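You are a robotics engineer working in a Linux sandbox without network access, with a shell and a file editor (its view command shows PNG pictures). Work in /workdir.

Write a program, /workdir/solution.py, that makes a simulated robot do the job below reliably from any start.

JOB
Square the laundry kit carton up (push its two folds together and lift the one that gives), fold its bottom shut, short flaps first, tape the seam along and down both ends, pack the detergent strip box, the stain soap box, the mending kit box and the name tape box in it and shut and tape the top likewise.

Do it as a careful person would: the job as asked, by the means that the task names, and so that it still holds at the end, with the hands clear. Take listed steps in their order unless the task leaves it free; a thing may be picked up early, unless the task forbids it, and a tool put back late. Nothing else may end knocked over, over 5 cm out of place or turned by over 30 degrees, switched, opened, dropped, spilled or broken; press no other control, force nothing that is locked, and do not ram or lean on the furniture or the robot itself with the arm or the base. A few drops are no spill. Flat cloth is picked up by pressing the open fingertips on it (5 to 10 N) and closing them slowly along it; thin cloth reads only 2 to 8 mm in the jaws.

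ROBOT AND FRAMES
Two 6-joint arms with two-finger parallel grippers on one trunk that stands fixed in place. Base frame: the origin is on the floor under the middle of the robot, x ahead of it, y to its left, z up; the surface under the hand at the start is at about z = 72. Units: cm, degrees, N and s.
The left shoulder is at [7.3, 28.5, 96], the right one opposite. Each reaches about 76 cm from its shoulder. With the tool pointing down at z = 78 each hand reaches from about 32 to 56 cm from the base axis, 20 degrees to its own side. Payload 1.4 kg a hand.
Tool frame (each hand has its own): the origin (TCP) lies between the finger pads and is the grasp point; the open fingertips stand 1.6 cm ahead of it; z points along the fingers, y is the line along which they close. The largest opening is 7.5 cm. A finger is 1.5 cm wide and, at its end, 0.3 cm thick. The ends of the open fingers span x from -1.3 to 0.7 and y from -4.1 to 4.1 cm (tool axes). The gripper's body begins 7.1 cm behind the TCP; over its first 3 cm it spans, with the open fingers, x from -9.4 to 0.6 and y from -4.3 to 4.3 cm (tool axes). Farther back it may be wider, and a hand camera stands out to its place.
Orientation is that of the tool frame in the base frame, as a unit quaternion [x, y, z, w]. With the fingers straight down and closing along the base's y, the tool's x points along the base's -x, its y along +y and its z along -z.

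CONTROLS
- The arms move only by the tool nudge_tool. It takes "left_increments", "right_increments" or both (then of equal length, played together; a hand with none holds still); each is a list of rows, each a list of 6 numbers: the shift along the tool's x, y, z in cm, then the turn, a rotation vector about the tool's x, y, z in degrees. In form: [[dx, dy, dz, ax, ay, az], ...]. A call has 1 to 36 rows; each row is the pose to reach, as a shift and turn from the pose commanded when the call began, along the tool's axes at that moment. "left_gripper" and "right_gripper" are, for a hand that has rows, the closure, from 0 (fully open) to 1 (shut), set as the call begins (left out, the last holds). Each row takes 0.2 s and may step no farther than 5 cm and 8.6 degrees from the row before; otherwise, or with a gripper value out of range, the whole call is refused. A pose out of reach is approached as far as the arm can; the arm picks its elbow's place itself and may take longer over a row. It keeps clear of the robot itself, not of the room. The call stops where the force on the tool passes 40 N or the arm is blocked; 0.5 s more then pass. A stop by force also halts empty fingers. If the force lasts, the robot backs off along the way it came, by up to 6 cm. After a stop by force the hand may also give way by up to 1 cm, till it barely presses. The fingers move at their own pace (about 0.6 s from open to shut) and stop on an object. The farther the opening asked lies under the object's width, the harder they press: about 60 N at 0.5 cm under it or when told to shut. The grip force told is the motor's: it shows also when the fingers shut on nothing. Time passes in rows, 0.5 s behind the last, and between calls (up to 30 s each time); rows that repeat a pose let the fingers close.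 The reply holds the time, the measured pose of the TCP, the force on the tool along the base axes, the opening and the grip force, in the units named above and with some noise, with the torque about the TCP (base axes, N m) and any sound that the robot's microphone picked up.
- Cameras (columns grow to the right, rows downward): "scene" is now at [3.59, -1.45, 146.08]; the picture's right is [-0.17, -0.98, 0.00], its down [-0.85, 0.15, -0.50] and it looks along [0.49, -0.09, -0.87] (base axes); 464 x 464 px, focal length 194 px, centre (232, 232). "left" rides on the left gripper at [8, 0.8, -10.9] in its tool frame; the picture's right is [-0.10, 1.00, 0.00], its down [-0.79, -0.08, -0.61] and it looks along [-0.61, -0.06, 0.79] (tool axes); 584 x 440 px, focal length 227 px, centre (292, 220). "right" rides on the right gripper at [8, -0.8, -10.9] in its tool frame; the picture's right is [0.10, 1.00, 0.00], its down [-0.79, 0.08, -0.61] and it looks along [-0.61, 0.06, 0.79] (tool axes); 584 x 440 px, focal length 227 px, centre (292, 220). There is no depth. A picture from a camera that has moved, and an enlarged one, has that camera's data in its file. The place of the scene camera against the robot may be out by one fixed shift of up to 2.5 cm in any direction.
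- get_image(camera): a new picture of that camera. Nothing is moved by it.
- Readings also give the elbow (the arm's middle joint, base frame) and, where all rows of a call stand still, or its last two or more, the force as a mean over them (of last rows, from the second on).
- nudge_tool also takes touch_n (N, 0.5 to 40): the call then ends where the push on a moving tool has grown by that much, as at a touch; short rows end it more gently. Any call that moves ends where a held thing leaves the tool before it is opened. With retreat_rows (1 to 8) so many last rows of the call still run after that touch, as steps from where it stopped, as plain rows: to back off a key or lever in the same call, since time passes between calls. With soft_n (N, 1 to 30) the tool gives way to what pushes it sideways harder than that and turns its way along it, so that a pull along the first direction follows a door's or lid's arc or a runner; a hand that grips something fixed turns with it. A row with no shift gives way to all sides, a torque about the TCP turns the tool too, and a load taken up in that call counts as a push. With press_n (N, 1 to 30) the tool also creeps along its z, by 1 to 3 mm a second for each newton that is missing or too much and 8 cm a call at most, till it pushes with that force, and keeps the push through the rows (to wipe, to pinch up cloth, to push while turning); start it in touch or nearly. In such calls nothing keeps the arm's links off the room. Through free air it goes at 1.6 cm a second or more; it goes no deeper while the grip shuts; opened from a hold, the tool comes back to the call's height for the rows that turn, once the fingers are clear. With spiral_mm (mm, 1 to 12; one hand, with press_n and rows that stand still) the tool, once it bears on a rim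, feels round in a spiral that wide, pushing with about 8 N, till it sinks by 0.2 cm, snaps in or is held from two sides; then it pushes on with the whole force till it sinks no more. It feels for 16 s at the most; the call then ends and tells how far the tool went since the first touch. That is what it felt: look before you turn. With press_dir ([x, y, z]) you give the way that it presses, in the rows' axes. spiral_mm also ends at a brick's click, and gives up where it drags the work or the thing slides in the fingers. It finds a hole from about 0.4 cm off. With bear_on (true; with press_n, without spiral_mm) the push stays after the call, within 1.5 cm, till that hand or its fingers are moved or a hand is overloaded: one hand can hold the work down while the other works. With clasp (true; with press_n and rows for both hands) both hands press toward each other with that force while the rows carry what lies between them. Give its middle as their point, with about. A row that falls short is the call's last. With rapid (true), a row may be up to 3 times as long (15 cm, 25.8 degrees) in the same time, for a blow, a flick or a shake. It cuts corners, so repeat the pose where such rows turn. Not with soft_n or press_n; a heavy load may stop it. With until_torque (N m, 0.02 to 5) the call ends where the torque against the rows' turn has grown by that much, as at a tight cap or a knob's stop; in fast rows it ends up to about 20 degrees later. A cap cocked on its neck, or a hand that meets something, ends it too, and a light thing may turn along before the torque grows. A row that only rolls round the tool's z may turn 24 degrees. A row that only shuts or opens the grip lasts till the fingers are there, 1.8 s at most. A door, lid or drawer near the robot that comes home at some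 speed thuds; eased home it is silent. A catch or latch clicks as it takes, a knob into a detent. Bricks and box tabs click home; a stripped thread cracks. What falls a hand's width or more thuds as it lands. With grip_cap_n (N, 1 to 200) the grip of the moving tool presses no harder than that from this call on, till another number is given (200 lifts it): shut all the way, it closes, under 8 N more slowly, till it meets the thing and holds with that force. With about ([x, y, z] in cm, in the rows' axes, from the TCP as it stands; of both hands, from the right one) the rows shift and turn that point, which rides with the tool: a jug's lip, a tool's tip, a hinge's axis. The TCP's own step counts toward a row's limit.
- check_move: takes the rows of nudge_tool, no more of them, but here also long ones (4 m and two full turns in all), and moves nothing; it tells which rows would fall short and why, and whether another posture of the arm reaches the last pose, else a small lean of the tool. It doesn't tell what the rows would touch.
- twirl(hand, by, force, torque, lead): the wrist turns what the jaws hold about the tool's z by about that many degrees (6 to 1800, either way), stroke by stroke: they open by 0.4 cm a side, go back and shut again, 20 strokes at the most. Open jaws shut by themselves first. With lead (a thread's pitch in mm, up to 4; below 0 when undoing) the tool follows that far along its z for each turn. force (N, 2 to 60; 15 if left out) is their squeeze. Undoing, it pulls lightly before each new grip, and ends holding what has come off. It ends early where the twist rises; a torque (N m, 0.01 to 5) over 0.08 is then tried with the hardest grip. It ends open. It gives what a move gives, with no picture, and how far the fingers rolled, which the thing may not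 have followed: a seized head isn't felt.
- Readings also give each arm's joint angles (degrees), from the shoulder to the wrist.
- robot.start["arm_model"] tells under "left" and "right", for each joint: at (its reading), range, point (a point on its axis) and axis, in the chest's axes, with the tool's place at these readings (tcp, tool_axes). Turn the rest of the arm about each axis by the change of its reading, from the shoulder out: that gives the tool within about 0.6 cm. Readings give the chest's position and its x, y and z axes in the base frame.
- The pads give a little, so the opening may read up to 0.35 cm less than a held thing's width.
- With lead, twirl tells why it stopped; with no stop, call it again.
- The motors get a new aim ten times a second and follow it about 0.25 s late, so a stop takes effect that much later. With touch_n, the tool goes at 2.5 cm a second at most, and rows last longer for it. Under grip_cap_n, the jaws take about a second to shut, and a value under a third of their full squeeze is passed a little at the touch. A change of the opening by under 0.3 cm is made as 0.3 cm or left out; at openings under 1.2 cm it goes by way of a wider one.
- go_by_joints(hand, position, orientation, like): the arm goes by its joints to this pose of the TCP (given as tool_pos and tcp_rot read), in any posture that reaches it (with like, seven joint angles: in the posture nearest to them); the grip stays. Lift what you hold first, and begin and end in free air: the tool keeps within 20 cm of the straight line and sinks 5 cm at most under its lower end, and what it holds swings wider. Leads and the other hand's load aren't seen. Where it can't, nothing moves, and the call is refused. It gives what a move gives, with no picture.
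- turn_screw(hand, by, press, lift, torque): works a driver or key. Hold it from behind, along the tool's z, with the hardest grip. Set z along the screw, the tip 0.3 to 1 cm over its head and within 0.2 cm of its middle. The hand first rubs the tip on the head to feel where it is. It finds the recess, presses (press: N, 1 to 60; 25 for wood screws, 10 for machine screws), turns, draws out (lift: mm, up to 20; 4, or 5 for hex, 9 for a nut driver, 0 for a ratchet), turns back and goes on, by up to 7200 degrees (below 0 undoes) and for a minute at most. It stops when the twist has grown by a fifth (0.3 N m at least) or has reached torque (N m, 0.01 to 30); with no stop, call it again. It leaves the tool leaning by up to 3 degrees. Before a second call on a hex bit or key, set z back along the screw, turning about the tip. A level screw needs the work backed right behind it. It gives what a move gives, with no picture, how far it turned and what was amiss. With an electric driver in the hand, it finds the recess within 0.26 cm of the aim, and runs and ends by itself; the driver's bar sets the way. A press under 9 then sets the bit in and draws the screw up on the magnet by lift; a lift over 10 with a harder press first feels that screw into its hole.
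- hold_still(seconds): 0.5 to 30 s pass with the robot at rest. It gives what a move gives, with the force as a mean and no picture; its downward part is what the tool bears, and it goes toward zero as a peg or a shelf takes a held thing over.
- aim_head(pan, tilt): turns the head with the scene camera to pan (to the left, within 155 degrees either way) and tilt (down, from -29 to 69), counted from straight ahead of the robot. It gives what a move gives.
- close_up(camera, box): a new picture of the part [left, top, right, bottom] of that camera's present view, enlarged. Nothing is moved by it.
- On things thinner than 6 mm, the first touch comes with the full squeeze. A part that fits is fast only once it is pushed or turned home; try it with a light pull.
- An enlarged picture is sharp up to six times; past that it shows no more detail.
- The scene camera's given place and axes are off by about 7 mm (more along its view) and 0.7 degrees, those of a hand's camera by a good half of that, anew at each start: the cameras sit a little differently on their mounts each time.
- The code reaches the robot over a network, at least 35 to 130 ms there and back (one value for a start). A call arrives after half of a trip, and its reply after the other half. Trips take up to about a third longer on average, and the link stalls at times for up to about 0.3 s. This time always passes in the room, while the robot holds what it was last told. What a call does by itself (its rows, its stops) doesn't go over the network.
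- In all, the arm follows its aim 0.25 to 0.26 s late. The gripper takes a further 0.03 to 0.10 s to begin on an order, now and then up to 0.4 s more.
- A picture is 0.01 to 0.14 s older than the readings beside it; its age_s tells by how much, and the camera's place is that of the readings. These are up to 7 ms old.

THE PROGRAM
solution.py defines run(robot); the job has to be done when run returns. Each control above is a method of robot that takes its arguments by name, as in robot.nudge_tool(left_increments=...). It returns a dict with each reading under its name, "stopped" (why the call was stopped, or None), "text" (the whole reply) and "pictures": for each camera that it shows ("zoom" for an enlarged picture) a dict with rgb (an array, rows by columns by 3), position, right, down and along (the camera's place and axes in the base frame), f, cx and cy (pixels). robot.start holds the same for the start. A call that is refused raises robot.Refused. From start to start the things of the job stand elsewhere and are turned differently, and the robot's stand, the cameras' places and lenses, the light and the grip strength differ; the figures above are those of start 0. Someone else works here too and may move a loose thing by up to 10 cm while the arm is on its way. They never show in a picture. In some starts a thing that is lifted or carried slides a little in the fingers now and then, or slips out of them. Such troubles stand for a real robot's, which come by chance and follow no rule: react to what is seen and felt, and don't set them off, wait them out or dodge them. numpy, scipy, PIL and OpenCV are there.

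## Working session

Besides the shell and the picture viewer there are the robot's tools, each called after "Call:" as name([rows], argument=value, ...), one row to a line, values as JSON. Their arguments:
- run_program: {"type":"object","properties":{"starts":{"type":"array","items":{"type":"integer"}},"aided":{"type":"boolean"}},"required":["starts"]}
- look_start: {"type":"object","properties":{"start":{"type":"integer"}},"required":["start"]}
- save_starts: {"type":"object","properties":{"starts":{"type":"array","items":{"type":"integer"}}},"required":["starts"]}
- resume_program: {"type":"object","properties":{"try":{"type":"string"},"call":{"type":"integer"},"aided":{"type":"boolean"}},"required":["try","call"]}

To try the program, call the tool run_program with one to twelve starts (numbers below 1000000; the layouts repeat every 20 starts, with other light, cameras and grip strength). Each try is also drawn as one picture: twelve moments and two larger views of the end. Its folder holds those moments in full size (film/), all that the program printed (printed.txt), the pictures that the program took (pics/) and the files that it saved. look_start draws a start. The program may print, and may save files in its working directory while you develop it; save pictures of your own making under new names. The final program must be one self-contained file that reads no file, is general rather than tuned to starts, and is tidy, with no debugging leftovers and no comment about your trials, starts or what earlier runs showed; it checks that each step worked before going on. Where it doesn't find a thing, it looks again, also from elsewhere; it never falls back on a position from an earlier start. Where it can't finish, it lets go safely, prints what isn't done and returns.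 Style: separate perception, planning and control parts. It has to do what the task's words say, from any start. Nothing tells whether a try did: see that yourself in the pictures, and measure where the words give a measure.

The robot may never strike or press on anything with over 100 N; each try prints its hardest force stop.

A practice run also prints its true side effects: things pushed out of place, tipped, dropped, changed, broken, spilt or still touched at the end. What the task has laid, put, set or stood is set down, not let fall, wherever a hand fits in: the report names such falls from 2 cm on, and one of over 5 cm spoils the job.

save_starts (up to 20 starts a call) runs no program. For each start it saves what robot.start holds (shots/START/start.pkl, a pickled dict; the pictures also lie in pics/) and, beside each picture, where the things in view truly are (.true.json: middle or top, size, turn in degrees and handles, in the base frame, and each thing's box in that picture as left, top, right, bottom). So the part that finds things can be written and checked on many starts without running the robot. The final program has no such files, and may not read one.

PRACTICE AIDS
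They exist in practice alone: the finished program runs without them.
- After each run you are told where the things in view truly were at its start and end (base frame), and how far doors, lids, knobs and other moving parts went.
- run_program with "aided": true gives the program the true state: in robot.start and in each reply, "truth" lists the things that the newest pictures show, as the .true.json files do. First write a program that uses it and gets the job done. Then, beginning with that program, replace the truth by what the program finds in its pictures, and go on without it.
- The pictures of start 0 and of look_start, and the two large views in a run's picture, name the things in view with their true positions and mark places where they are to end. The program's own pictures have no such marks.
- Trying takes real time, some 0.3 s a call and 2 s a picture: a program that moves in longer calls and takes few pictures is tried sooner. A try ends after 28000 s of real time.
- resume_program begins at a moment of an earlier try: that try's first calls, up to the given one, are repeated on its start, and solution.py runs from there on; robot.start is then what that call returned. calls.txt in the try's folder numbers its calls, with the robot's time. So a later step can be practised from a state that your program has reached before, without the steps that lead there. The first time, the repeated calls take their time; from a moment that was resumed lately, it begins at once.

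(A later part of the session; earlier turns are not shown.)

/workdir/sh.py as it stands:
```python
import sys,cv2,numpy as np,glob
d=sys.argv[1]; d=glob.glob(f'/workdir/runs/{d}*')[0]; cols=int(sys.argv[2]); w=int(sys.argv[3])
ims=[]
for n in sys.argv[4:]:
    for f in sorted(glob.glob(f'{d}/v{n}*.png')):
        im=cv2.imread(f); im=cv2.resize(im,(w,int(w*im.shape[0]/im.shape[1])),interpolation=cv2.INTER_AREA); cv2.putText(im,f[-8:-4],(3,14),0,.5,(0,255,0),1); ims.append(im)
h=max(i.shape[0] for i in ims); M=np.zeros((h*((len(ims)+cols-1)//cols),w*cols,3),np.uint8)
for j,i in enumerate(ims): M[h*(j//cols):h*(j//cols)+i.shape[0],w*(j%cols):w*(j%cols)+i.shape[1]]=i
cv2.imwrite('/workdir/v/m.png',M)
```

Call:
run_program(starts=[21,22,24,25,26,27,33,35], aided=true)

```text
start 21: the program ran to its end; ended at 1874 s after 989 calls; force stops 1, the hardest at 42 N; side effects: none; picture: runs/120_start21/film.png
truly, at the start (base frame, cm): laundry kit carton middle [29.7, -7.3, 73.1], turned -92.0 degrees; detergent strip box middle [41.5, 12.1, 74.3], turned -155.0 degrees; laundry kit carton inside top [25.2, -7.2, 80.7], turned -92.0 degrees; stain soap box middle [26.6, 25.6, 74.4], turned -90.0 degrees; mending kit box middle [29.8, 14.7, 74.0], turned -103.0 degrees; name tape box middle [19.8, 24.6, 74.1], turned 100.0 degrees; laundry kit carton left wall middle [29.8, -3.8, 73.7], turned to 2.0 degrees (shut 90.0, open 0.0); laundry kit carton left top flap middle [38.3, -4.1, 73.7], turned to 0.0 degrees (shut 90.0, open 0.0); laundry kit carton front top flap middle [38.6, -7.6, 73.1], turned to 0.0 degrees (shut 90.0, open 0.0); black work board middle [30.4, -15.9, 72.4], turned -92.0 degrees; laundry kit carton back wall middle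 [29.2, -22.3, 74.0], turned to 178.0 degrees (shut 90.0, open 0.0); laundry kit carton left bottom flap middle [21.3, -3.6, 73.7], turned to 0.0 degrees (shut 90.0, open 0.0); laundry kit carton front bottom flap middle [20.8, -7.1, 73.1], turned to 0.0 degrees (shut 90.0, open 0.0); laundry kit carton back top flap middle [38.1, -22.6, 74.0], turned to 0.0 degrees (shut 90.0, open 0.0); laundry kit carton back bottom flap middle [20.3, -22.0, 74.0], turned to 0.0 degrees (shut 90.0, open 0.0); carton leaflet middle [65.2, -17.9, 85.3], turned -86.0 degrees
truly, at the end (base frame, cm): laundry kit carton middle [27.7, -13.4, 78.1], turned 125.0 degrees; laundry kit carton front top flap middle [30.8, -11.2, 83.2], turned to 90.3 degrees (shut 90.0, open 0.0); laundry kit carton left top flap middle [38.0, -15.0, 81.8], turned to 104.8 degrees (shut 90.0, open 0.0); laundry kit carton right top flap middle [29.7, -2.6, 82.8], turned to 90.0 degrees (shut 90.0, open 0.0); laundry kit carton left wall middle [40.2, -17.9, 78.1], turned to 87.4 degrees (shut 90.0, open 0.0); laundry kit carton back top flap middle [36.7, -6.3, 83.2], turned to 90.2 degrees (shut 90.0, open 0.0); black work board middle [30.5, -15.9, 72.4], turned -92.0 degrees; laundry kit carton right wall middle [27.3, 0.4, 78.1], turned to 87.4 degrees (shut 90.0, open 0.0); laundry kit carton back wall middle [39.9, -4.1, 78.1], turned to 92.6 degrees (shut 90.0, open 0.0); red tape gun middle [29.5, -49.1, 75.8], turned -2.0 degrees; carton leaflet middle [65.2, -17.9, 85.3], turned -86.0 degrees
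truly, parts that move: laundry kit carton left wall turns from 90 (shut) to 0 (open) degrees: 2 at the start, 2 to 134.6 on the way, 87.4 at the end; laundry kit carton left top flap turns from 90 (shut) to 0 (open) degrees: 0 at the start, -52.2 to 172 on the way, 104.8 at the end; laundry kit carton front top flap turns from 90 (shut) to 0 (open) degrees: 0 at the start, -38.8 to 90.7 on the way, 90.3 at the end; laundry kit carton back wall turns from 90 (shut) to 0 (open) degrees: 178 at the start, 45.4 to 178 on the way, 92.6 at the end; laundry kit carton left bottom flap turns from 90 (shut) to 0 (open) degrees: 0 at the start, 0 to 160.4 on the way, 92.3 at the end; laundry kit carton front bottom flap turns from 90 (shut) to 0 (open) degrees: 0 at the start, -34.7 to 90.6 on the way, 90 at the end; laundry kit carton back top flap turns from 90 (shut) to 0 (open) degrees: 0 at the start, -37.5 to 90.3 on the way, 90.2 at the end; laundry kit carton back bottom flap turns from 90 (shut) to 0 (open) degrees: 0 at the start, -40.9 to 90.6 on the way, 90 at the end
#968 1838s tape_e 34,-9,78/-54 | 34,-8/-54 90,90,90,90,90 rip snap
#989 1873s finish 34,-9,78/-54 | 34,-8/-54 90,90,90,90,90

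start 22: the program ran to its end; ended at 1645 s after 810 calls; force stops 0; side effects: none; picture: runs/120_start22/film.png
truly, at the start (base frame, cm): laundry kit carton middle [34.8, -2.1, 73.1], turned -90.0 degrees; detergent strip box middle [54.9, 22.7, 74.1], turned 0.0 degrees; laundry kit carton inside top [30.4, -2.0, 80.7], turned -90.0 degrees; stain soap box middle [39.9, 16.8, 74.4], turned -84.0 degrees; mending kit box middle [31.0, 20.4, 74.0], turned -87.0 degrees; name tape box middle [33.1, 32.0, 74.1], turned -91.0 degrees; laundry kit carton front bottom flap middle [25.9, -2.0, 73.1], turned to 0.0 degrees (shut 90.0, open 0.0); laundry kit carton left bottom flap middle [26.3, 1.5, 73.7], turned to 0.0 degrees (shut 90.0, open 0.0); laundry kit carton back bottom flap middle [25.8, -17.0, 74.0], turned to 0.0 degrees (shut 90.0, open 0.0); laundry kit carton left wall middle [34.8, 1.4, 73.7], turned to 2.0 degrees (shut 90.0, open 0.0); laundry kit carton back wall middle [34.7, -17.1, 74.0], turned to 178.0 degrees (shut 90.0, open 0.0); black work board middle [35.7, -10.6, 72.4], turned -90.0 degrees; laundry kit carton right bottom flap middle [26.2, -20.5, 73.3], turned to -0.0 degrees (shut 90.0, open 0.0); laundry kit carton right wall middle [34.7, -20.6, 73.3], turned to 2.0 degrees (shut 90.0, open 0.0); laundry kit carton left top flap middle [43.3, 1.4, 73.7], turned to 0.0 degrees (shut 90.0, open 0.0); laundry kit carton front top flap middle [43.7, -2.2, 73.1], turned to 0.0 degrees (shut 90.0, open 0.0)
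truly, at the end (base frame, cm): laundry kit carton middle [29.8, -13.9, 78.1], turned 135.0 degrees; laundry kit carton front top flap middle [32.5, -11.2, 83.2], turned to 90.3 degrees (shut 90.0, open 0.0); laundry kit carton right top flap middle [30.1, -3.3, 82.8], turned to 90.0 degrees (shut 90.0, open 0.0); laundry kit carton right wall middle [27.4, -0.6, 78.1], turned to 90.0 degrees (shut 90.0, open 0.0); laundry kit carton back top flap middle [38.0, -5.8, 83.2], turned to 90.3 degrees (shut 90.0, open 0.0); laundry kit carton left top flap middle [40.5, -13.8, 82.2], turned to 99.6 degrees (shut 90.0, open 0.0); laundry kit carton front bottom flap middle [32.5, -11.2, 73.1], turned to 90.0 degrees (shut 90.0, open 0.0); laundry kit carton back wall middle [40.7, -3.1, 78.1], turned to 90.0 degrees (shut 90.0, open 0.0); black work board middle [35.8, -10.7, 72.4], turned -90.0 degrees; laundry kit carton left wall middle [43.2, -16.5, 78.1], turned to 90.0 degrees (shut 90.0, open 0.0); red tape gun middle [35.0, -43.4, 75.8], turned 0.0 degrees
truly, parts that move: laundry kit carton front bottom flap turns from 90 (shut) to 0 (open) degrees: 0 at the start, -38.3 to 91 on the way, 90 at the end; laundry kit carton left bottom flap turns from 90 (shut) to 0 (open) degrees: 0 at the start, 0 to 165.8 on the way, 97.4 at the end; laundry kit carton back bottom flap turns from 90 (shut) to 0 (open) degrees: 0 at the start, -35.8 to 91 on the way, 90 at the end; laundry kit carton left wall turns from 90 (shut) to 0 (open) degrees: 2 at the start, 2 to 134.5 on the way, 90 at the end; laundry kit carton back wall turns from 90 (shut) to 0 (open) degrees: 178 at the start, 45.5 to 178 on the way, 90 at the end; laundry kit carton right bottom flap turns from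 90 (shut) to 0 (open) degrees: -0 at the start, -0 to 163.5 on the way, 89.7 at the end; laundry kit carton right wall turns from 90 (shut) to 0 (open) degrees: 2 at the start, 2 to 134.5 on the way, 90 at the end; laundry kit carton left top flap turns from 90 (shut) to 0 (open) degrees: 0 at the start, -58.3 to 164.3 on the way, 99.6 at the end
#786 1610s tape_e 35,-9,78/-45 | 36,-9/-46 90,90,90,90,90 rip snap
#810 1645s finish 35,-9,78/-45 | 36,-9/-46 90,90,90,90,90

start 24: the program ran to its end; ended at 1756 s after 858 calls; force stops 1, the hardest at 42 N; side effects: none; picture: runs/120_start24/film.png
truly, at the start (base frame, cm): laundry kit carton middle [39.4, -11.1, 73.1], turned -87.0 degrees; detergent strip box middle [50.8, 8.8, 74.3], turned 100.0 degrees; laundry kit carton inside top [35.0, -11.3, 80.7], turned -87.0 degrees; stain soap box middle [48.2, 23.4, 74.4], turned -94.0 degrees; mending kit box middle [31.5, 13.5, 74.0], turned 153.0 degrees; name tape box middle [29.4, 22.9, 74.1], turned 175.0 degrees; laundry kit carton left bottom flap middle [30.8, -7.9, 73.7], turned to 0.0 degrees (shut 90.0, open 0.0); laundry kit carton front bottom flap middle [30.6, -11.5, 73.1], turned to 0.0 degrees (shut 90.0, open 0.0); laundry kit carton left wall middle [39.3, -7.6, 73.7], turned to 2.0 degrees (shut 90.0, open 0.0); laundry kit carton back bottom flap middle [31.2, -26.4, 74.0], turned to 0.0 degrees (shut 90.0, open 0.0); black work board middle [40.8, -19.5, 72.4], turned -87.0 degrees; laundry kit carton back wall middle [40.1, -26.0, 74.0], turned to 178.0 degrees (shut 90.0, open 0.0); laundry kit carton left top flap middle [47.8, -7.2, 73.7], turned to 0.0 degrees (shut 90.0, open 0.0); laundry kit carton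 front top flap middle [48.3, -10.7, 73.1], turned to 0.0 degrees (shut 90.0, open 0.0); laundry kit carton right wall middle [40.2, -29.6, 73.3], turned to 2.0 degrees (shut 90.0, open 0.0); laundry kit carton back top flap middle [49.0, -25.7, 74.0], turned to 0.0 degrees (shut 90.0, open 0.0)
truly, at the end (base frame, cm): laundry kit carton middle [36.2, -19.8, 78.1], turned 146.0 degrees; laundry kit carton back top flap middle [42.6, -10.1, 83.2], turned to 90.2 degrees (shut 90.0, open 0.0); laundry kit carton right top flap middle [34.4, -9.2, 82.8], turned to 90.0 degrees (shut 90.0, open 0.0); laundry kit carton front top flap middle [38.4, -16.6, 83.2], turned to 90.3 degrees (shut 90.0, open 0.0); laundry kit carton back wall middle [44.8, -7.0, 78.1], turned to 90.7 degrees (shut 90.0, open 0.0); laundry kit carton right wall middle [31.3, -7.1, 78.1], turned to 89.3 degrees (shut 90.0, open 0.0); laundry kit carton left top flap middle [46.7, -17.6, 81.8], turned to 104.7 degrees (shut 90.0, open 0.0); laundry kit carton left wall middle [49.8, -19.7, 78.1], turned to 89.3 degrees (shut 90.0, open 0.0); black work board middle [40.8, -19.6, 72.4], turned -87.0 degrees; carton leaflet middle [76.1, -16.2, 85.3], turned -82.0 degrees
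truly, parts that move: laundry kit carton left bottom flap turns from 90 (shut) to 0 (open) degrees: 0 at the start, 0 to 165.6 on the way, 97.2 at the end; laundry kit carton front bottom flap turns from 90 (shut) to 0 (open) degrees: 0 at the start, -33.4 to 90.4 on the way, 90 at the end; laundry kit carton left wall turns from 90 (shut) to 0 (open) degrees: 2 at the start, 2 to 134.7 on the way, 89.3 at the end; laundry kit carton back bottom flap turns from 90 (shut) to 0 (open) degrees: 0 at the start, -41.3 to 90.5 on the way, 90 at the end; laundry kit carton back wall turns from 90 (shut) to 0 (open) degrees: 178 at the start, 45.3 to 178 on the way, 90.7 at the end; laundry kit carton left top flap turns from 90 (shut) to 0 (open) degrees: 0 at the start, -55.9 to 172 on the way, 104.7 at the end; laundry kit carton front top flap turns from 90 (shut) to 0 (open) degrees: 0 at the start, -38.8 to 90.3 on the way, 90.3 at the end; laundry kit carton right wall turns from 90 (shut) to 0 (open) degrees: 2 at the start, 2 to 134.7 on the way, 89.3 at the end
#837 1717s tape_e 41,-13,78/-34 | 40,-13/-35 90,90,90,90,90 rip snap
#858 1756s finish 41,-13,78/-34 | 40,-13/-35 90,90,90,90,90

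start 25: the program ran to its end; ended at 513 s after 264 calls; force stops 0; side effects: none; picture: runs/120_start25/film.png
truly, at the start (base frame, cm): laundry kit carton middle [39.3, -10.3, 73.1], turned -88.0 degrees; detergent strip box middle [53.3, 10.2, 74.3], turned -53.0 degrees; laundry kit carton inside top [34.9, -10.5, 80.7], turned -88.0 degrees; stain soap box middle [38.9, 24.1, 74.4], turned 49.0 degrees; mending kit box middle [34.5, 12.1, 74.0], turned -85.0 degrees; name tape box middle [27.0, 13.8, 74.1], turned -91.0 degrees; laundry kit carton left bottom flap middle [30.7, -7.1, 73.7], turned to 0.0 degrees (shut 90.0, open 0.0); laundry kit carton front bottom flap middle [30.5, -10.6, 73.1], turned to 0.0 degrees (shut 90.0, open 0.0); laundry kit carton left wall middle [39.2, -6.8, 73.7], turned to 2.0 degrees (shut 90.0, open 0.0); black work board middle [40.6, -18.8, 72.4], turned -88.0 degrees; laundry kit carton back bottom flap middle [31.0, -25.6, 74.0], turned to 0.0 degrees (shut 90.0, open 0.0); laundry kit carton left top flap middle [47.7, -6.5, 73.7], turned to 0.0 degrees (shut 90.0, open 0.0); laundry kit carton back wall middle [39.9, -25.3, 74.0], turned to 178.0 degrees (shut 90.0, open 0.0); laundry kit carton front top flap middle [48.2, -10.0, 73.1], turned to 0.0 degrees (shut 90.0, open 0.0); laundry kit carton back top flap middle [48.7, -25.0, 74.0], turned to 0.0 degrees (shut 90.0, open 0.0); carton leaflet middle [71.2, -12.8, 85.3], turned -88.0 degrees
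truly, at the end (base frame, cm): laundry kit carton middle [41.8, -9.0, 85.5], turned 142.0 degrees; detergent strip box middle [53.3, 10.2, 74.3], turned -53.0 degrees; laundry kit carton inside top [37.1, -15.0, 90.0], turned 142.0 degrees; stain soap box middle [38.9, 24.1, 74.4], turned 49.0 degrees; mending kit box middle [34.5, 12.1, 74.0], turned -85.0 degrees; name tape box middle [27.0, 13.8, 74.1], turned -91.0 degrees; laundry kit carton front bottom flap middle [39.5, -12.0, 90.6], turned to 90.5 degrees (shut 90.0, open 0.0); laundry kit carton right bottom flap middle [30.9, -10.4, 89.6], turned to 99.5 degrees (shut 90.0, open 0.0); laundry kit carton right wall middle [28.0, -7.9, 85.5], turned to 87.4 degrees (shut 90.0, open 0.0); laundry kit carton back bottom flap middle [34.2, -17.7, 90.6], turned to 90.6 degrees (shut 90.0, open 0.0); laundry kit carton left bottom flap middle [42.8, -19.3, 89.6], turned to 100.0 degrees (shut 90.0, open 0.0); laundry kit carton front top flap middle [41.8, -9.0, 76.7], turned to 1.0 degrees (shut 90.0, open 0.0); red tape gun middle [56.3, -37.9, 77.8], turned 96.0 degrees; laundry kit carton right top flap middle [28.1, -7.9, 77.1], turned to 0.1 degrees (shut 90.0, open 0.0); laundry kit carton left wall middle [45.7, -21.7, 85.5], turned to 87.4 degrees (shut 90.0, open 0.0); laundry kit carton back wall middle [31.9, -20.7, 85.5], turned to 92.6 degrees (shut 90.0, open 0.0)
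truly, parts that move: laundry kit carton left bottom flap turns from 90 (shut) to 0 (open) degrees: 0 at the start, 0 to 164.7 on the way, 100 at the end; laundry kit carton front bottom flap turns from 90 (shut) to 0 (open) degrees: 0 at the start, -35.7 to 90.6 on the way, 90.5 at the end; laundry kit carton left wall turns from 90 (shut) to 0 (open) degrees: 2 at the start, 2 to 134.8 on the way, 87.4 at the end; laundry kit carton back bottom flap turns from 90 (shut) to 0 (open) degrees: 0 at the start, -41.3 to 90.6 on the way, 90.6 at the end; laundry kit carton left top flap turns from 90 (shut) to 0 (open) degrees: 0 at the start, 0 to 0.4 on the way, 0.4 at the end; laundry kit carton back wall turns from 90 (shut) to 0 (open) degrees: 178 at the start, 45.2 to 178 on the way, 92.6 at the end; laundry kit carton front top flap turns from 90 (shut) to 0 (open) degrees: 0 at the start, 0 to 2.7 on the way, 1 at the end; laundry kit carton back top flap turns from 90 (shut) to 0 (open) degrees: 0 at the start, -0.6 to 0.9 on the way, 0.4 at the end
#263 511s tape_e 37,-15,86/-39 Bb=91 Fb=90 Lw=87 | 37,-15/-37 90,90,90,90,90 rip snap thud
Stopped: it went wrong too often. Not done: tape the bottom; turn the carton over; pack the four boxes; fold the top shut; tape the top; put the tape

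start 26: the program ran to its end; ended at 1890 s after 960 calls; force stops 0; side effects: none; picture: runs/120_start26/film.png
truly, at the start (base frame, cm): laundry kit carton middle [35.7, -9.1, 73.1], turned -91.0 degrees; detergent strip box middle [46.7, 16.0, 74.3], turned 88.0 degrees; laundry kit carton inside top [31.2, -9.0, 80.7], turned -91.0 degrees; stain soap box middle [36.3, 22.6, 74.4], turned -13.0 degrees; mending kit box middle [32.1, 13.4, 74.0], turned -88.0 degrees; name tape box middle [35.2, 5.3, 74.1], turned 179.0 degrees; laundry kit carton back wall middle [35.4, -24.1, 74.0], turned to 178.0 degrees (shut 90.0, open 0.0); black work board middle [36.5, -17.6, 72.4], turned -91.0 degrees; laundry kit carton back bottom flap middle [26.5, -23.9, 74.0], turned to 0.0 degrees (shut 90.0, open 0.0); laundry kit carton back top flap middle [44.3, -24.3, 74.0], turned to 0.0 degrees (shut 90.0, open 0.0); laundry kit carton left wall middle [35.8, -5.6, 73.7], turned to 2.0 degrees (shut 90.0, open 0.0); laundry kit carton front bottom flap middle [26.8, -9.0, 73.1], turned to 0.0 degrees (shut 90.0, open 0.0); laundry kit carton front top flap middle [44.6, -9.3, 73.1], turned to 0.0 degrees (shut 90.0, open 0.0); laundry kit carton left bottom flap middle [27.3, -5.5, 73.7], turned to 0.0 degrees (shut 90.0, open 0.0); laundry kit carton left top flap middle [44.3, -5.8, 73.7], turned to 0.0 degrees (shut 90.0, open 0.0); carton leaflet middle [69.0, -8.7, 85.3], turned -87.0 degrees
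truly, at the end (base frame, cm): laundry kit carton middle [31.9, -16.5, 78.1], turned 144.0 degrees; laundry kit carton front top flap middle [34.2, -13.4, 83.2], turned to 90.3 degrees (shut 90.0, open 0.0); laundry kit carton right top flap middle [30.3, -5.7, 82.8], turned to 90.0 degrees (shut 90.0, open 0.0); laundry kit carton back top flap middle [38.1, -6.8, 83.2], turned to 90.2 degrees (shut 90.0, open 0.0); laundry kit carton left top flap middle [42.1, -14.6, 82.1], turned to 100.4 degrees (shut 90.0, open 0.0); laundry kit carton back wall middle [40.4, -3.7, 78.1], turned to 92.6 degrees (shut 90.0, open 0.0); laundry kit carton left wall middle [45.2, -16.6, 78.1], turned to 87.4 degrees (shut 90.0, open 0.0); laundry kit carton right wall middle [27.1, -3.6, 78.1], turned to 87.4 degrees (shut 90.0, open 0.0); black work board middle [36.5, -17.7, 72.4], turned -91.0 degrees; red tape gun middle [36.0, -50.5, 75.8], turned 0.0 degrees; carton leaflet middle [69.0, -8.7, 85.3], turned -87.0 degrees
truly, parts that move: laundry kit carton back wall turns from 90 (shut) to 0 (open) degrees: 178 at the start, 45.4 to 178 on the way, 92.6 at the end; laundry kit carton back bottom flap turns from 90 (shut) to 0 (open) degrees: 0 at the start, -40.1 to 90.6 on the way, 90 at the end; laundry kit carton back top flap turns from 90 (shut) to 0 (open) degrees: 0 at the start, -40.7 to 90.3 on the way, 90.2 at the end; laundry kit carton left wall turns from 90 (shut) to 0 (open) degrees: 2 at the start, 2 to 134.6 on the way, 87.4 at the end; laundry kit carton front bottom flap turns from 90 (shut) to 0 (open) degrees: 0 at the start, -33 to 90.6 on the way, 90 at the end; laundry kit carton front top flap turns from 90 (shut) to 0 (open) degrees: 0 at the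 start, -35.7 to 90.3 on the way, 90.3 at the end; laundry kit carton left bottom flap turns from 90 (shut) to 0 (open) degrees: 0 at the start, 0 to 164.1 on the way, 96.4 at the end; laundry kit carton left top flap turns from 90 (shut) to 0 (open) degrees: 0 at the start, -59.7 to 165.3 on the way, 100.4 at the end
#939 1855s tape_e 36,-10,78/-35 | 36,-9/-34 90,90,90,90,90 rip snap
#960 1890s finish 36,-10,78/-35 | 36,-9/-34 90,90,90,90,90

start 27: the program ran to its end; ended at 1710 s after 832 calls; force stops 1, the hardest at 47 N; side effects: none; picture: runs/120_start27/film.png
truly, at the start (base frame, cm): laundry kit carton middle [34.7, -2.9, 73.1], turned -92.0 degrees; detergent strip box middle [53.7, 18.3, 74.3], turned 18.0 degrees; laundry kit carton inside top [30.3, -2.8, 80.7], turned -92.0 degrees; stain soap box middle [40.4, 17.2, 74.4], turned -65.0 degrees; mending kit box middle [31.5, 19.7, 74.0], turned -89.0 degrees; name tape box middle [24.0, 21.9, 74.1], turned -95.0 degrees; laundry kit carton back wall middle [34.3, -17.9, 74.0], turned to 178.0 degrees (shut 90.0, open 0.0); black work board middle [35.5, -11.5, 72.4], turned -92.0 degrees; laundry kit carton back bottom flap middle [25.4, -17.6, 74.0], turned to 0.0 degrees (shut 90.0, open 0.0); laundry kit carton front bottom flap middle [25.9, -2.7, 73.1], turned to 0.0 degrees (shut 90.0, open 0.0); laundry kit carton left wall middle [34.9, 0.6, 73.7], turned to 2.0 degrees (shut 90.0, open 0.0); laundry kit carton left bottom flap middle [26.4, 0.8, 73.7], turned to 0.0 degrees (shut 90.0, open 0.0); laundry kit carton right wall middle [34.2, -21.5, 73.3], turned to 2.0 degrees (shut 90.0, open 0.0); laundry kit carton right bottom flap middle [25.7, -21.2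, 73.3], turned to -0.0 degrees (shut 90.0, open 0.0); laundry kit carton back top flap middle [43.1, -18.2, 74.0], turned to 0.0 degrees (shut 90.0, open 0.0); laundry kit carton front top flap middle [43.6, -3.2, 73.1], turned to 0.0 degrees (shut 90.0, open 0.0)
truly, at the end (base frame, cm): laundry kit carton middle [29.6, -14.8, 78.1], turned 136.0 degrees; laundry kit carton front top flap middle [32.2, -12.1, 83.2], turned to 90.2 degrees (shut 90.0, open 0.0); laundry kit carton right top flap middle [29.6, -4.2, 82.8], turned to 90.0 degrees (shut 90.0, open 0.0); laundry kit carton right wall middle [26.8, -1.5, 78.1], turned to 89.7 degrees (shut 90.0, open 0.0); laundry kit carton back top flap middle [37.6, -6.5, 83.2], turned to 90.3 degrees (shut 90.0, open 0.0); laundry kit carton left top flap middle [40.2, -14.4, 82.1], turned to 99.9 degrees (shut 90.0, open 0.0); laundry kit carton back wall middle [40.2, -3.7, 78.1], turned to 90.3 degrees (shut 90.0, open 0.0); black work board middle [35.6, -11.6, 72.4], turned -92.0 degrees; laundry kit carton left wall middle [43.0, -17.0, 78.1], turned to 89.7 degrees (shut 90.0, open 0.0); red tape gun middle [34.0, -44.3, 75.8], turned -2.0 degrees
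truly, parts that move: laundry kit carton back wall turns from 90 (shut) to 0 (open) degrees: 178 at the start, 45.3 to 178 on the way, 90.3 at the end; laundry kit carton back bottom flap turns from 90 (shut) to 0 (open) degrees: 0 at the start, -36.8 to 90.9 on the way, 90 at the end; laundry kit carton front bottom flap turns from 90 (shut) to 0 (open) degrees: 0 at the start, -35.9 to 90.9 on the way, 90 at the end; laundry kit carton left wall turns from 90 (shut) to 0 (open) degrees: 2 at the start, 2 to 134.7 on the way, 89.7 at the end; laundry kit carton left bottom flap turns from 90 (shut) to 0 (open) degrees: 0 at the start, 0 to 163.2 on the way, 96 at the end; laundry kit carton right wall turns from 90 (shut) to 0 (open) degrees: 2 at the start, 2 to 134.7 on the way, 89.7 at the end; laundry kit carton right bottom flap turns from 90 (shut) to 0 (open) degrees: -0 at the start, -0 to 164.1 on the way, 89.7 at the end; laundry kit carton back top flap turns from 90 (shut) to 0 (open) degrees: 0 at the start, -38.5 to 90.3 on the way, 90.3 at the end
#821 R p=30.5,-46.3,75.5 c=30.5,-46.3,75.5 F=1,2,16 w=2.18 Bt=90 Ft=90 Lb=96 Lt=100 Rb=90 Rt=90  STOP in row 5 (right hand): the force on the tool pas
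#832 1709s finish 35,-9,78/-44 | 36,-10/-44 90,90,90,90,90

start 33: the program ran to its end; ended at 556 s after 272 calls; force stops 0; side effects: none; picture: runs/120_start33/film.png
truly, at the start (base frame, cm): laundry kit carton middle [34.1, -8.1, 73.1], turned -91.0 degrees; detergent strip box middle [50.5, 15.6, 74.3], turned 104.0 degrees; laundry kit carton inside top [29.7, -8.0, 80.7], turned -91.0 degrees; stain soap box middle [33.7, 25.9, 74.4], turned -167.0 degrees; mending kit box middle [30.7, 14.5, 74.0], turned -88.0 degrees; name tape box middle [23.3, 16.7, 74.1], turned -94.0 degrees; black work board middle [34.9, -16.6, 72.4], turned -91.0 degrees; laundry kit carton back wall middle [33.8, -23.1, 74.0], turned to 178.0 degrees (shut 90.0, open 0.0); laundry kit carton left wall middle [34.2, -4.6, 73.7], turned to 2.0 degrees (shut 90.0, open 0.0); laundry kit carton front top flap middle [43.0, -8.3, 73.1], turned to 0.0 degrees (shut 90.0, open 0.0); laundry kit carton back top flap middle [42.7, -23.3, 74.0], turned to 0.0 degrees (shut 90.0, open 0.0); laundry kit carton left top flap middle [42.7, -4.8, 73.7], turned to 0.0 degrees (shut 90.0, open 0.0); laundry kit carton front bottom flap middle [25.3, -7.9, 73.1], turned to 0.0 degrees (shut 90.0, open 0.0); laundry kit carton back bottom flap middle [24.9, -22.9, 74.0], turned to 0.0 degrees (shut 90.0, open 0.0); laundry kit carton left bottom flap middle [25.7, -4.4, 73.7], turned to 0.0 degrees (shut 90.0, open 0.0); carton leaflet middle [64.6, -16.3, 85.3], turned -90.0 degrees
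truly, at the end (base frame, cm): laundry kit carton middle [40.7, -3.6, 85.5], turned 142.0 degrees; detergent strip box middle [50.5, 15.6, 74.3], turned 104.0 degrees; laundry kit carton inside top [36.0, -9.7, 90.0], turned 142.0 degrees; stain soap box middle [33.7, 25.9, 74.4], turned -167.0 degrees; mending kit box middle [30.7, 14.5, 74.0], turned -88.0 degrees; name tape box middle [23.3, 16.7, 74.1], turned -94.0 degrees; red tape gun middle [38.0, -59.6, 77.6], turned 85.0 degrees; laundry kit carton right bottom flap middle [30.2, -5.2, 89.5], turned to 100.9 degrees (shut 90.0, open 0.0); laundry kit carton right wall middle [27.2, -2.9, 85.5], turned to 90.7 degrees (shut 90.0, open 0.0); laundry kit carton front bottom flap middle [38.4, -6.6, 90.6], turned to 90.8 degrees (shut 90.0, open 0.0); laundry kit carton back bottom flap middle [33.8, -12.9, 90.6], turned to 90.9 degrees (shut 90.0, open 0.0); laundry kit carton right top flap middle [27.2, -2.9, 77.1], turned to -0.0 degrees (shut 90.0, open 0.0); laundry kit carton front top flap middle [40.7, -3.6, 76.7], turned to 0.8 degrees (shut 90.0, open 0.0); laundry kit carton back wall middle [31.5, -15.9, 85.5], turned to 89.3 degrees (shut 90.0, open 0.0); laundry kit carton back top flap middle [31.5, -15.9, 76.7], turned to 0.9 degrees (shut 90.0, open 0.0); laundry kit carton left top flap middle [44.9, -16.5, 77.1], turned to 1.2 degrees (shut 90.0, open 0.0)
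truly, parts that move: laundry kit carton back wall turns from 90 (shut) to 0 (open) degrees: 178 at the start, 45.3 to 178 on the way, 89.3 at the end; laundry kit carton left wall turns from 90 (shut) to 0 (open) degrees: 2 at the start, 2 to 134.7 on the way, 90.7 at the end; laundry kit carton front top flap turns from 90 (shut) to 0 (open) degrees: 0 at the start, -0.1 to 1.9 on the way, 0.8 at the end; laundry kit carton back top flap turns from 90 (shut) to 0 (open) degrees: 0 at the start, -0.4 to 1.3 on the way, 0.9 at the end; laundry kit carton left top flap turns from 90 (shut) to 0 (open) degrees: 0 at the start, 0 to 1.5 on the way, 1.2 at the end; laundry kit carton front bottom flap turns from 90 (shut) to 0 (open) degrees: 0 at the start, -30.4 to 90.9 on the way, 90.8 at the end; laundry kit carton back bottom flap turns from 90 (shut) to 0 (open) degrees: 0 at the start, -41.5 to 90.9 on the way, 90.9 at the end; laundry kit carton left bottom flap turns from 90 (shut) to 0 (open) degrees: 0 at the start, 0 to 164.8 on the way, 100.1 at the end
#271 554s tape_e 36,-10,86/-37 Bb=91 Fb=91 | 36,-11/-39 90,90,90,90,90 rip snap
Stopped: it went wrong too often. Not done: tape the bottom; turn the carton over; pack the four boxes; fold the top shut; tape the top; put the tape

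start 35: the program ran to its end; ended at 1762 s after 833 calls; force stops 0; side effects: none; picture: runs/120_start35/film.png
truly, at the start (base frame, cm): laundry kit carton middle [35.0, -6.5, 73.1], turned -90.0 degrees; detergent strip box middle [54.3, 17.6, 74.2], turned 149.0 degrees; laundry kit carton inside top [30.5, -6.5, 80.7], turned -90.0 degrees; stain soap box middle [40.6, 10.9, 74.4], turned 173.0 degrees; mending kit box middle [30.9, 11.6, 74.0], turned -70.0 degrees; name tape box middle [23.5, 18.0, 74.1], turned -93.0 degrees; laundry kit carton left wall middle [35.0, -3.0, 73.7], turned to 2.0 degrees (shut 90.0, open 0.0); laundry kit carton front bottom flap middle [26.1, -6.5, 73.1], turned to 0.0 degrees (shut 90.0, open 0.0); black work board middle [36.0, -15.0, 72.4], turned -90.0 degrees; laundry kit carton left bottom flap middle [26.5, -3.0, 73.7], turned to 0.0 degrees (shut 90.0, open 0.0); laundry kit carton back wall middle [35.0, -21.5, 74.0], turned to 178.0 degrees (shut 90.0, open 0.0); laundry kit carton back bottom flap middle [26.1, -21.5, 74.0], turned to 0.0 degrees (shut 90.0, open 0.0); laundry kit carton front top flap middle [43.9, -6.5, 73.1], turned to 0.0 degrees (shut 90.0, open 0.0); laundry kit carton left top flap middle [43.5, -3.0, 73.7], turned to 0.0 degrees (shut 90.0, open 0.0); laundry kit carton right bottom flap middle [26.5, -25.0, 73.3], turned to -0.0 degrees (shut 90.0, open 0.0); laundry kit carton back top flap middle [43.9, -21.5, 74.0], turned to 0.0 degrees (shut 90.0, open 0.0)
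truly, at the end (base frame, cm): laundry kit carton middle [32.6, -15.9, 78.1], turned 137.0 degrees; laundry kit carton right top flap middle [32.4, -4.9, 82.8], turned to 90.0 degrees (shut 90.0, open 0.0); laundry kit carton front top flap middle [35.3, -13.1, 83.2], turned to 90.3 degrees (shut 90.0, open 0.0); laundry kit carton right wall middle [29.5, -2.4, 78.1], turned to 87.4 degrees (shut 90.0, open 0.0); laundry kit carton back top flap middle [40.0, -7.0, 83.2], turned to 90.3 degrees (shut 90.0, open 0.0); laundry kit carton left top flap middle [43.0, -15.2, 82.2], turned to 99.3 degrees (shut 90.0, open 0.0); laundry kit carton front bottom flap middle [35.3, -13.1, 73.1], turned to 90.0 degrees (shut 90.0, open 0.0); black work board middle [36.1, -15.1, 72.4], turned -90.0 degrees; laundry kit carton back wall middle [42.6, -4.2, 78.1], turned to 92.6 degrees (shut 90.0, open 0.0); laundry kit carton left wall middle [45.8, -17.7, 78.1], turned to 87.4 degrees (shut 90.0, open 0.0); red tape gun middle [36.6, -48.1, 75.8], turned 0.0 degrees
truly, parts that move: laundry kit carton left wall turns from 90 (shut) to 0 (open) degrees: 2 at the start, 2 to 134.8 on the way, 87.4 at the end; laundry kit carton front bottom flap turns from 90 (shut) to 0 (open) degrees: 0 at the start, -35.4 to 90.6 on the way, 90 at the end; laundry kit carton left bottom flap turns from 90 (shut) to 0 (open) degrees: 0 at the start, 0 to 163 on the way, 94.3 at the end; laundry kit carton back wall turns from 90 (shut) to 0 (open) degrees: 178 at the start, 45.2 to 178 on the way, 92.6 at the end; laundry kit carton back bottom flap turns from 90 (shut) to 0 (open) degrees: 0 at the start, -40.2 to 90.6 on the way, 90 at the end; laundry kit carton front top flap turns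 from 90 (shut) to 0 (open) degrees: 0 at the start, -39.7 to 90.5 on the way, 90.3 at the end; laundry kit carton left top flap turns from 90 (shut) to 0 (open) degrees: 0 at the start, -65.6 to 163.4 on the way, 99.3 at the end; laundry kit carton right bottom flap turns from 90 (shut) to 0 (open) degrees: -0 at the start, -0 to 161 on the way, 89.7 at the end
#809 1722s tape_e 38,-10,78/-42 | 37,-10/-42 90,90,90,90,90 rip snap
#833 1761s finish 38,-10,78/-42 | 37,-10/-42 90,90,90,90,90
```

```bash
cd /workdir; for s in 25 33; do echo == $s; cut -c1-200 runs/120_start$s/log.txt | tail -32; done; grep -h -B2 -A2 STOP runs/120_start2[147]/log.txt | cut -c1-220; grep -h "hold" runs/120_*/log.txt | tr '\n' ';'
```

```text
== 25
#23 48s begin | 40,-17/-87 2,0,0,0,0 
#57 131s square 39,-10,81/89 Lw=92 | 39,-9/-90 92,0,0,0,0 
  stand right 0.3 [ -0.  50.  -1.  44. -80.] 2.8
#76 169s stand 37,-8,86/12 Bb=-12 Lw=97 | 37,-8/11 85,0,0,0,0 
  pinch 5.0 3.9 15.3
#151 321s <lambd 37,-8,86/-10 Bb=54 Fb=53 Lb=100 Lw=91 Rb=100 | 38,-7/-10 90,90,53,90,53 
  tape 38 -15 -42 3.7 [ 46. -48.  35.]
  pinch 5.0 3.1 15.8
  pinch 7.8 5.7 15.7
  hold [-1.  1.  9.]
[ 0.  0. 19.]
  confirm tape gun 0.54 0.71 [1.2 0.2] 2
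  edge -1.8 [11.64 -1.4 ] ['rip']
  edge -1.2 [11.62 -0.81] ['rip']
  edge -0.7 [11.61 -0.14] ['rip']
  edge -0.1 [11.52  0.42] ['rip']
  edge 0.4 [11.23  0.9 ] ['rip']
  edge 1.0 [10.88  1.4 ] ['rip']
  edge 1.5 [9.83 1.79] ['rip']
  lid [2.61 1.48] ['rip', 'rip, rip, rip, rip']
the tape gun has slipped out of the fingers; trying again
  fit tape g 0.47 2 
  fit tape g 0.36 3 
the tape gun cannot be taken where it lies; trying again
the tape gun cannot be taken where it lies; trying again
  fit tape g 0.54 2 
the tape gun cannot be taken where it lies; trying again
  fit tape g 0.52 2 
the tape gun cannot be taken where it lies; trying again
#263 511s tape_e 37,-15,86/-39 Bb=91 Fb=90 Lw=87 | 37,-15/-37 90,90,90,90,90 rip snap thud
Stopped: it went wrong too often. Not done: tape the bottom; turn the carton over; pack the four boxes; fold the top shut; tape the top; put the tape gun back.
== 33
#23 60s begin | 34,-16/87 2,0,0,0,0 
#57 145s square 39,-8,81/89 Lw=92 | 39,-8/88 92,0,0,0,0 
  stand right 1.6 [  3.  50.  -1.  44. -80.] 2.4
#74 186s stand 36,-8,86/15 Bb=-11 | 37,-9/14 91,0,0,0,0 
  pinch 5.0 4.0 15.8
#154 360s <lambd 36,-9,86/-10 Bb=53 Fb=53 Lb=100 Rb=101 | 36,-9/-11 90,90,50,90,54 
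  tape 37 -10 -42 3.1 [ 36. -50.  13.]
  pinch 5.0 3.3 15.5
  pinch 7.7 6.1 15.4
  hold [-1.  0. 10.]
[-0.  0. 16.]
  confirm tape gun 0.7 0.71 [0.4 0.3] 3
  edge -1.8 [12.21 -1.22] ['rip']
  edge -1.2 [12.2  -0.77] ['rip']
  edge -0.7 [11.89 -0.16] ['rip']
  edge -0.1 [11.36  0.32] ['rip']
  edge 0.4 [10.17  0.69] ['rip']
  lid [3.14 0.43] ['rip', 'rip, rip, rip, rip']
the tape gun has slipped out of the fingers; trying again
  fit tape g 0.45 2 
  fit tape g 0.42 3 
the tape gun cannot be taken where it lies; trying again
  fit tape g 0.53 2 
the tape gun cannot be taken where it lies; trying again
  fit tape g 0.42 2 
  fit tape g 0.48 3 
the tape gun cannot be taken where it lies; trying again
  fit tape g 0.5 2 
the tape gun cannot be taken where it lies; trying again
#271 554s tape_e 36,-10,86/-37 Bb=91 Fb=91 | 36,-11/-39 90,90,90,90,90 rip snap
Stopped: it went wrong too often. Not done: tape the bottom; turn the carton over; pack the four boxes; fold the top shut; tape the top; put the tape gun back.
#551 1095s pack 32,-6,78/-22 | 33,-5/-22 90,-30,-19,-29,-20 
  pack name  -0.8 (0, 1.3, 12, -7)
#556 L p=20.2,24.9,79.7 c=20.2,24.9,79.7 F=0,-1,0 w=5.58 Bb=90 Bt=-18 Fb=90 Ft=-19 Lb=92 Lt=-28 Rt=-29  STOP row 12: the arm would meet the robot's body; short by 0.5 cm a q=[ 27.  19. 132.  51.  88. -39.]
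#560 L p=19.4,25.0,80.1 c=19.4,25.0,80.1 F=1,1,-0 w=5.58  STOP ow 3: the arm would meet the robot's body; short by 0.8 cm and q=[ 30.  14. 137.  50.  88. -47.]
#564 L p=19.5,24.9,83.2 c=19.5,24.9,83.2 F=1,-0,-0 w=5.58  STOP ow 1: the arm would meet the robot's body; short by 1.1 cm and q=[ 30.   9. 134.  58.  88. -48.]
#566 L p=19.5,24.9,83.7 c=19.5,24.9,83.7 F=-0,0,-1 w=5.58  STOP ow 1: the arm would meet the robot's body; short by 1.0 cm and q=[ 30.   8. 133.  59.  88. -48.]
#573 L p=19.4,25.1,78.0 c=19.4,25.1,78.0 F=-1,0,-0 w=5.58  STOP ow 2: the arm would meet the robot's body; short by 0.9 cm and q=[ 31.  17. 139.  44.  88. -50.]
the name tape box was not gripped; trying again
  pack name  -0.8 (0, 0, 6, -7)
#590 L p=20.0,23.7,80.9 c=20.0,23.7,80.9 F=1,0,-0 w=5.58  STOP row 27: the arm would meet the robot's body; short by 0.3 cm a q=[ 16.  10. 136.  55.  96.  79.]
#598 L p=19.3,25.3,79.3 c=19.3,25.3,79.3 F=0,-0,-0 w=5.58  STOP ow 1: the arm would meet the robot's body; short by 1.0 cm and q=[ 16.   6. 144.  52.  99. 116.]
the name tape box was not gripped; trying again
  pack name  -0.6 (180, 0, 0, -7)
#615 L p=20.2,25.4,80.2 c=20.2,25.4,80.2 F=1,-1,-0 w=5.58  STOP ow 5: the arm would meet the robot's body; short by 1.2 cm and q=[ 27.  17. 134.  52.  87. -52.]
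#619 L p=19.5,25.2,80.1 c=19.5,25.2,80.1 F=0,-0,0 w=5.58  STOP ow 3: the arm would meet the robot's body; short by 0.8 cm and q=[ 30.  14. 137.  50.  88. -51.]
  confirm name tape box 0.71 0.7 [0. 6.] 3
#627 L p=19.4,25.4,79.6 c=19.4,25.4,79.6 F=-0,0,0 w=5.58  STOP ow 1: the arm would meet the robot's body; short by 1.2 cm and q=[ 30.  14. 138.  48.  89. -51.]
the name tape box was not gripped; trying again
  pack name  -0.6 (0, 0, 0, -7)
#643 L p=20.0,24.0,80.6 c=20.0,24.0,80.6 F=0,0,-1 w=5.58  STOP row 28: the arm would meet the robot's body; short by 0.1 cm a q=[ 14.  15. 134.  57.  95.  84.]
  pack name  3.8 (0, -1.3, 6, 0)
  confirm name tape box 0.73 0.75 [0.2 0. ] 3
--
  pinch 9.0 5.4 23.4
  pinch 13.6 8.3 23.2
#867 L p=33.6,5.2,80.9 c=33.6,5.2,80.9 F=0,1,-1 R p=31.1,-19.5,79.8 c=31.1,-19.5,79.8 F=-0,-1,-0 Bt=90 Ft=90 Lt=105 Rb=90 Rt=90  STOP in row 16 (left hand): the force on the tool passed its limit 
  fit carton 0.34 3 
  pair -6.0 ((-90, 50, 30, 0.3), (-60, 28, 30, 0.9))
--
#77 195s stand 37,-9,86/17 Bb=-11 | 37,-9/17 90,0,0,0,0 
  pinch 5.0 2.9 15.7
#128 L p=31.1,-7.5,91.4 c=31.1,-7.5,91.4 F=-1,1,3 R p=42.0,-11.6,91.2 c=40.9,-11.5,91.0 F=1,-1,3 Bb=-21 Fb=-16 Lb=88 Rb=80  STOP ow 2: the arm would meet the other arm; short by 0.4 cm and 1. q=[ 53.  29.  80.  53.  72. 
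#159 368s <lambd 38,-10,86/-16 Bb=53 Fb=53 Lb=101 Rb=88 | 37,-10/-16 90,90,55,90,50 
  tape 39 -13 -66 3.0 [ 44. -50.  26.]
--
  pinch 12.0 8.6 15.5
  pinch 9.0 8.3 15.0
#765 L p=41.6,-6.2,79.8 c=41.6,-6.2,79.8 F=0,-0,1 R p=34.1,-19.9,80.7 c=34.1,-19.9,80.7 F=-1,0,1 Bb=90 Bt=90 Fb=90 Ft=90 Lb=97 Lt=105 Rt=90  STOP in row 8 (right hand): the force on the tool passed its limit 
  pinch 9.0 5.8 15.0
  pinch 13.2 10.6 14.7
--
  taped 9 9
#808 1662s tape_e 35,-9,78/-44 | 36,-9/-43 90,90,90,90,90 rip snap
#821 R p=30.5,-46.3,75.5 c=30.5,-46.3,75.5 F=1,2,16 w=2.18 Bt=90 Ft=90 Lb=96 Lt=100 Rb=90 Rt=90  STOP in row 5 (right hand): the force on the tool passed its limit 
#832 1709s finish 35,-9,78/-44 | 36,-10/-44 90,90,90,90,90 
  hold [-0. -0.  9.];  hold [-6.  8. 20.];  hold [-1. -0. 10.];  hold [-7.  9. 23.];  hold [ 0. -1. 10.];  hold [-7.  7. 19.];  hold [-0. -0.  9.];  hold [-10.   8.  24.];  hold [0. 1. 8.];  hold [-2.  3.  9.];  hold [ 2. -1.  7.];  hold [-8. 10. 24.];  hold [-1.  1.  9.];  hold [0. 2. 9.];  hold [-6.  7. 20.];  hold [ 0. -0. 10.];  hold [-4.  8. 20.];  hold [ 0.  1. 10.];  hold [-7.  6. 19.];  hold [-8.  7. 18.];  hold [ 0.  0. 10.];  hold [-10.   7.  24.];  hold [-1.  0. 10.];  hold [-1.  1. 10.];  hold [-7.  7. 21.];  hold [-0. -0. 10.];  hold [-8. 14. 29.];
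```

```bash
cd /workdir && for s in 21 22 24 26 27 35; do echo == $s; grep -h "again\|!!" runs/120_start$s/log.txt | cut -c1-100 | sort | uniq -c; grep -c taped runs/120_start$s/log.txt; done; ls runs/120_start25/v2[2-6]*.png | xargs -n1 basename | tr '\n' ' '; echo; ls runs/120_start33/v2[2-7]*.png | xargs -n1 basename | tr '\n' ' '
```

```text
== 21
      1 the carton has fallen back; trying again
      3 the name tape box was not gripped; trying again
4
== 22
4
== 24
4
== 26
      1 !! limit right [-2. 48. 54. 86. 63. 61.]
      1 the carton does not get to its place; trying again
4
== 27
      1 the mending kit box has slipped out of the fingers; trying again
      1 the mending kit box was not gripped; trying again
      1 the tape gun has slipped out of the fingers; trying again
4
== 35
      1 the carton has been moved; trying again
4
v226s.png v227l.png v228r.png v230r.png v231s.png v233r.png v238s.png v239l.png v240r.png v242r.png v243s.png v248s.png v249l.png v250r.png v252r.png v253s.png v258s.png v259l.png v260r.png v262r.png v263s.png 
v232s.png v233l.png v234r.png v236r.png v237s.png v239r.png v244s.png v245l.png v246r.png v248r.png v249s.png v254s.png v255l.png v256r.png v258r.png v259s.png v261r.png v266s.png v267l.png v268r.png v270r.png v271s.png 
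```

```bash
cd /workdir && python3 sh.py 120_start25 3 500 230r 231s 233r && cp v/m.png v/a.png && python3 sh.py 120_start33 3 500 236r 237s 239r && python3 -c "
import cv2,numpy as np
cv2.imwrite('v/m.png',np.vstack([cv2.imread('v/a.png'),cv2.imread('v/m.png')]))"; sed -n '216,224p' runs/120_start25/calls.txt | cut -c1-260; echo; sed -n '222,230p' runs/120_start33/calls.txt | cut -c1-260
```

```text
216 451.0 s nudge_tool
217 454.1 s nudge_tool
218 460.0 s nudge_tool
219 461.4 s nudge_tool
220 462.7 s nudge_tool
221 464.5 s nudge_tool
222 465.3 s nudge_tool
223 466.1 s go_by_joints
224 466.9 s go_by_joints

222 483.1 s nudge_tool
223 486.4 s nudge_tool
224 493.9 s nudge_tool
225 496.0 s nudge_tool
226 497.4 s nudge_tool
227 499.3 s nudge_tool
228 500.1 s nudge_tool
229 501.0 s go_by_joints
230 501.8 s go_by_joints
```

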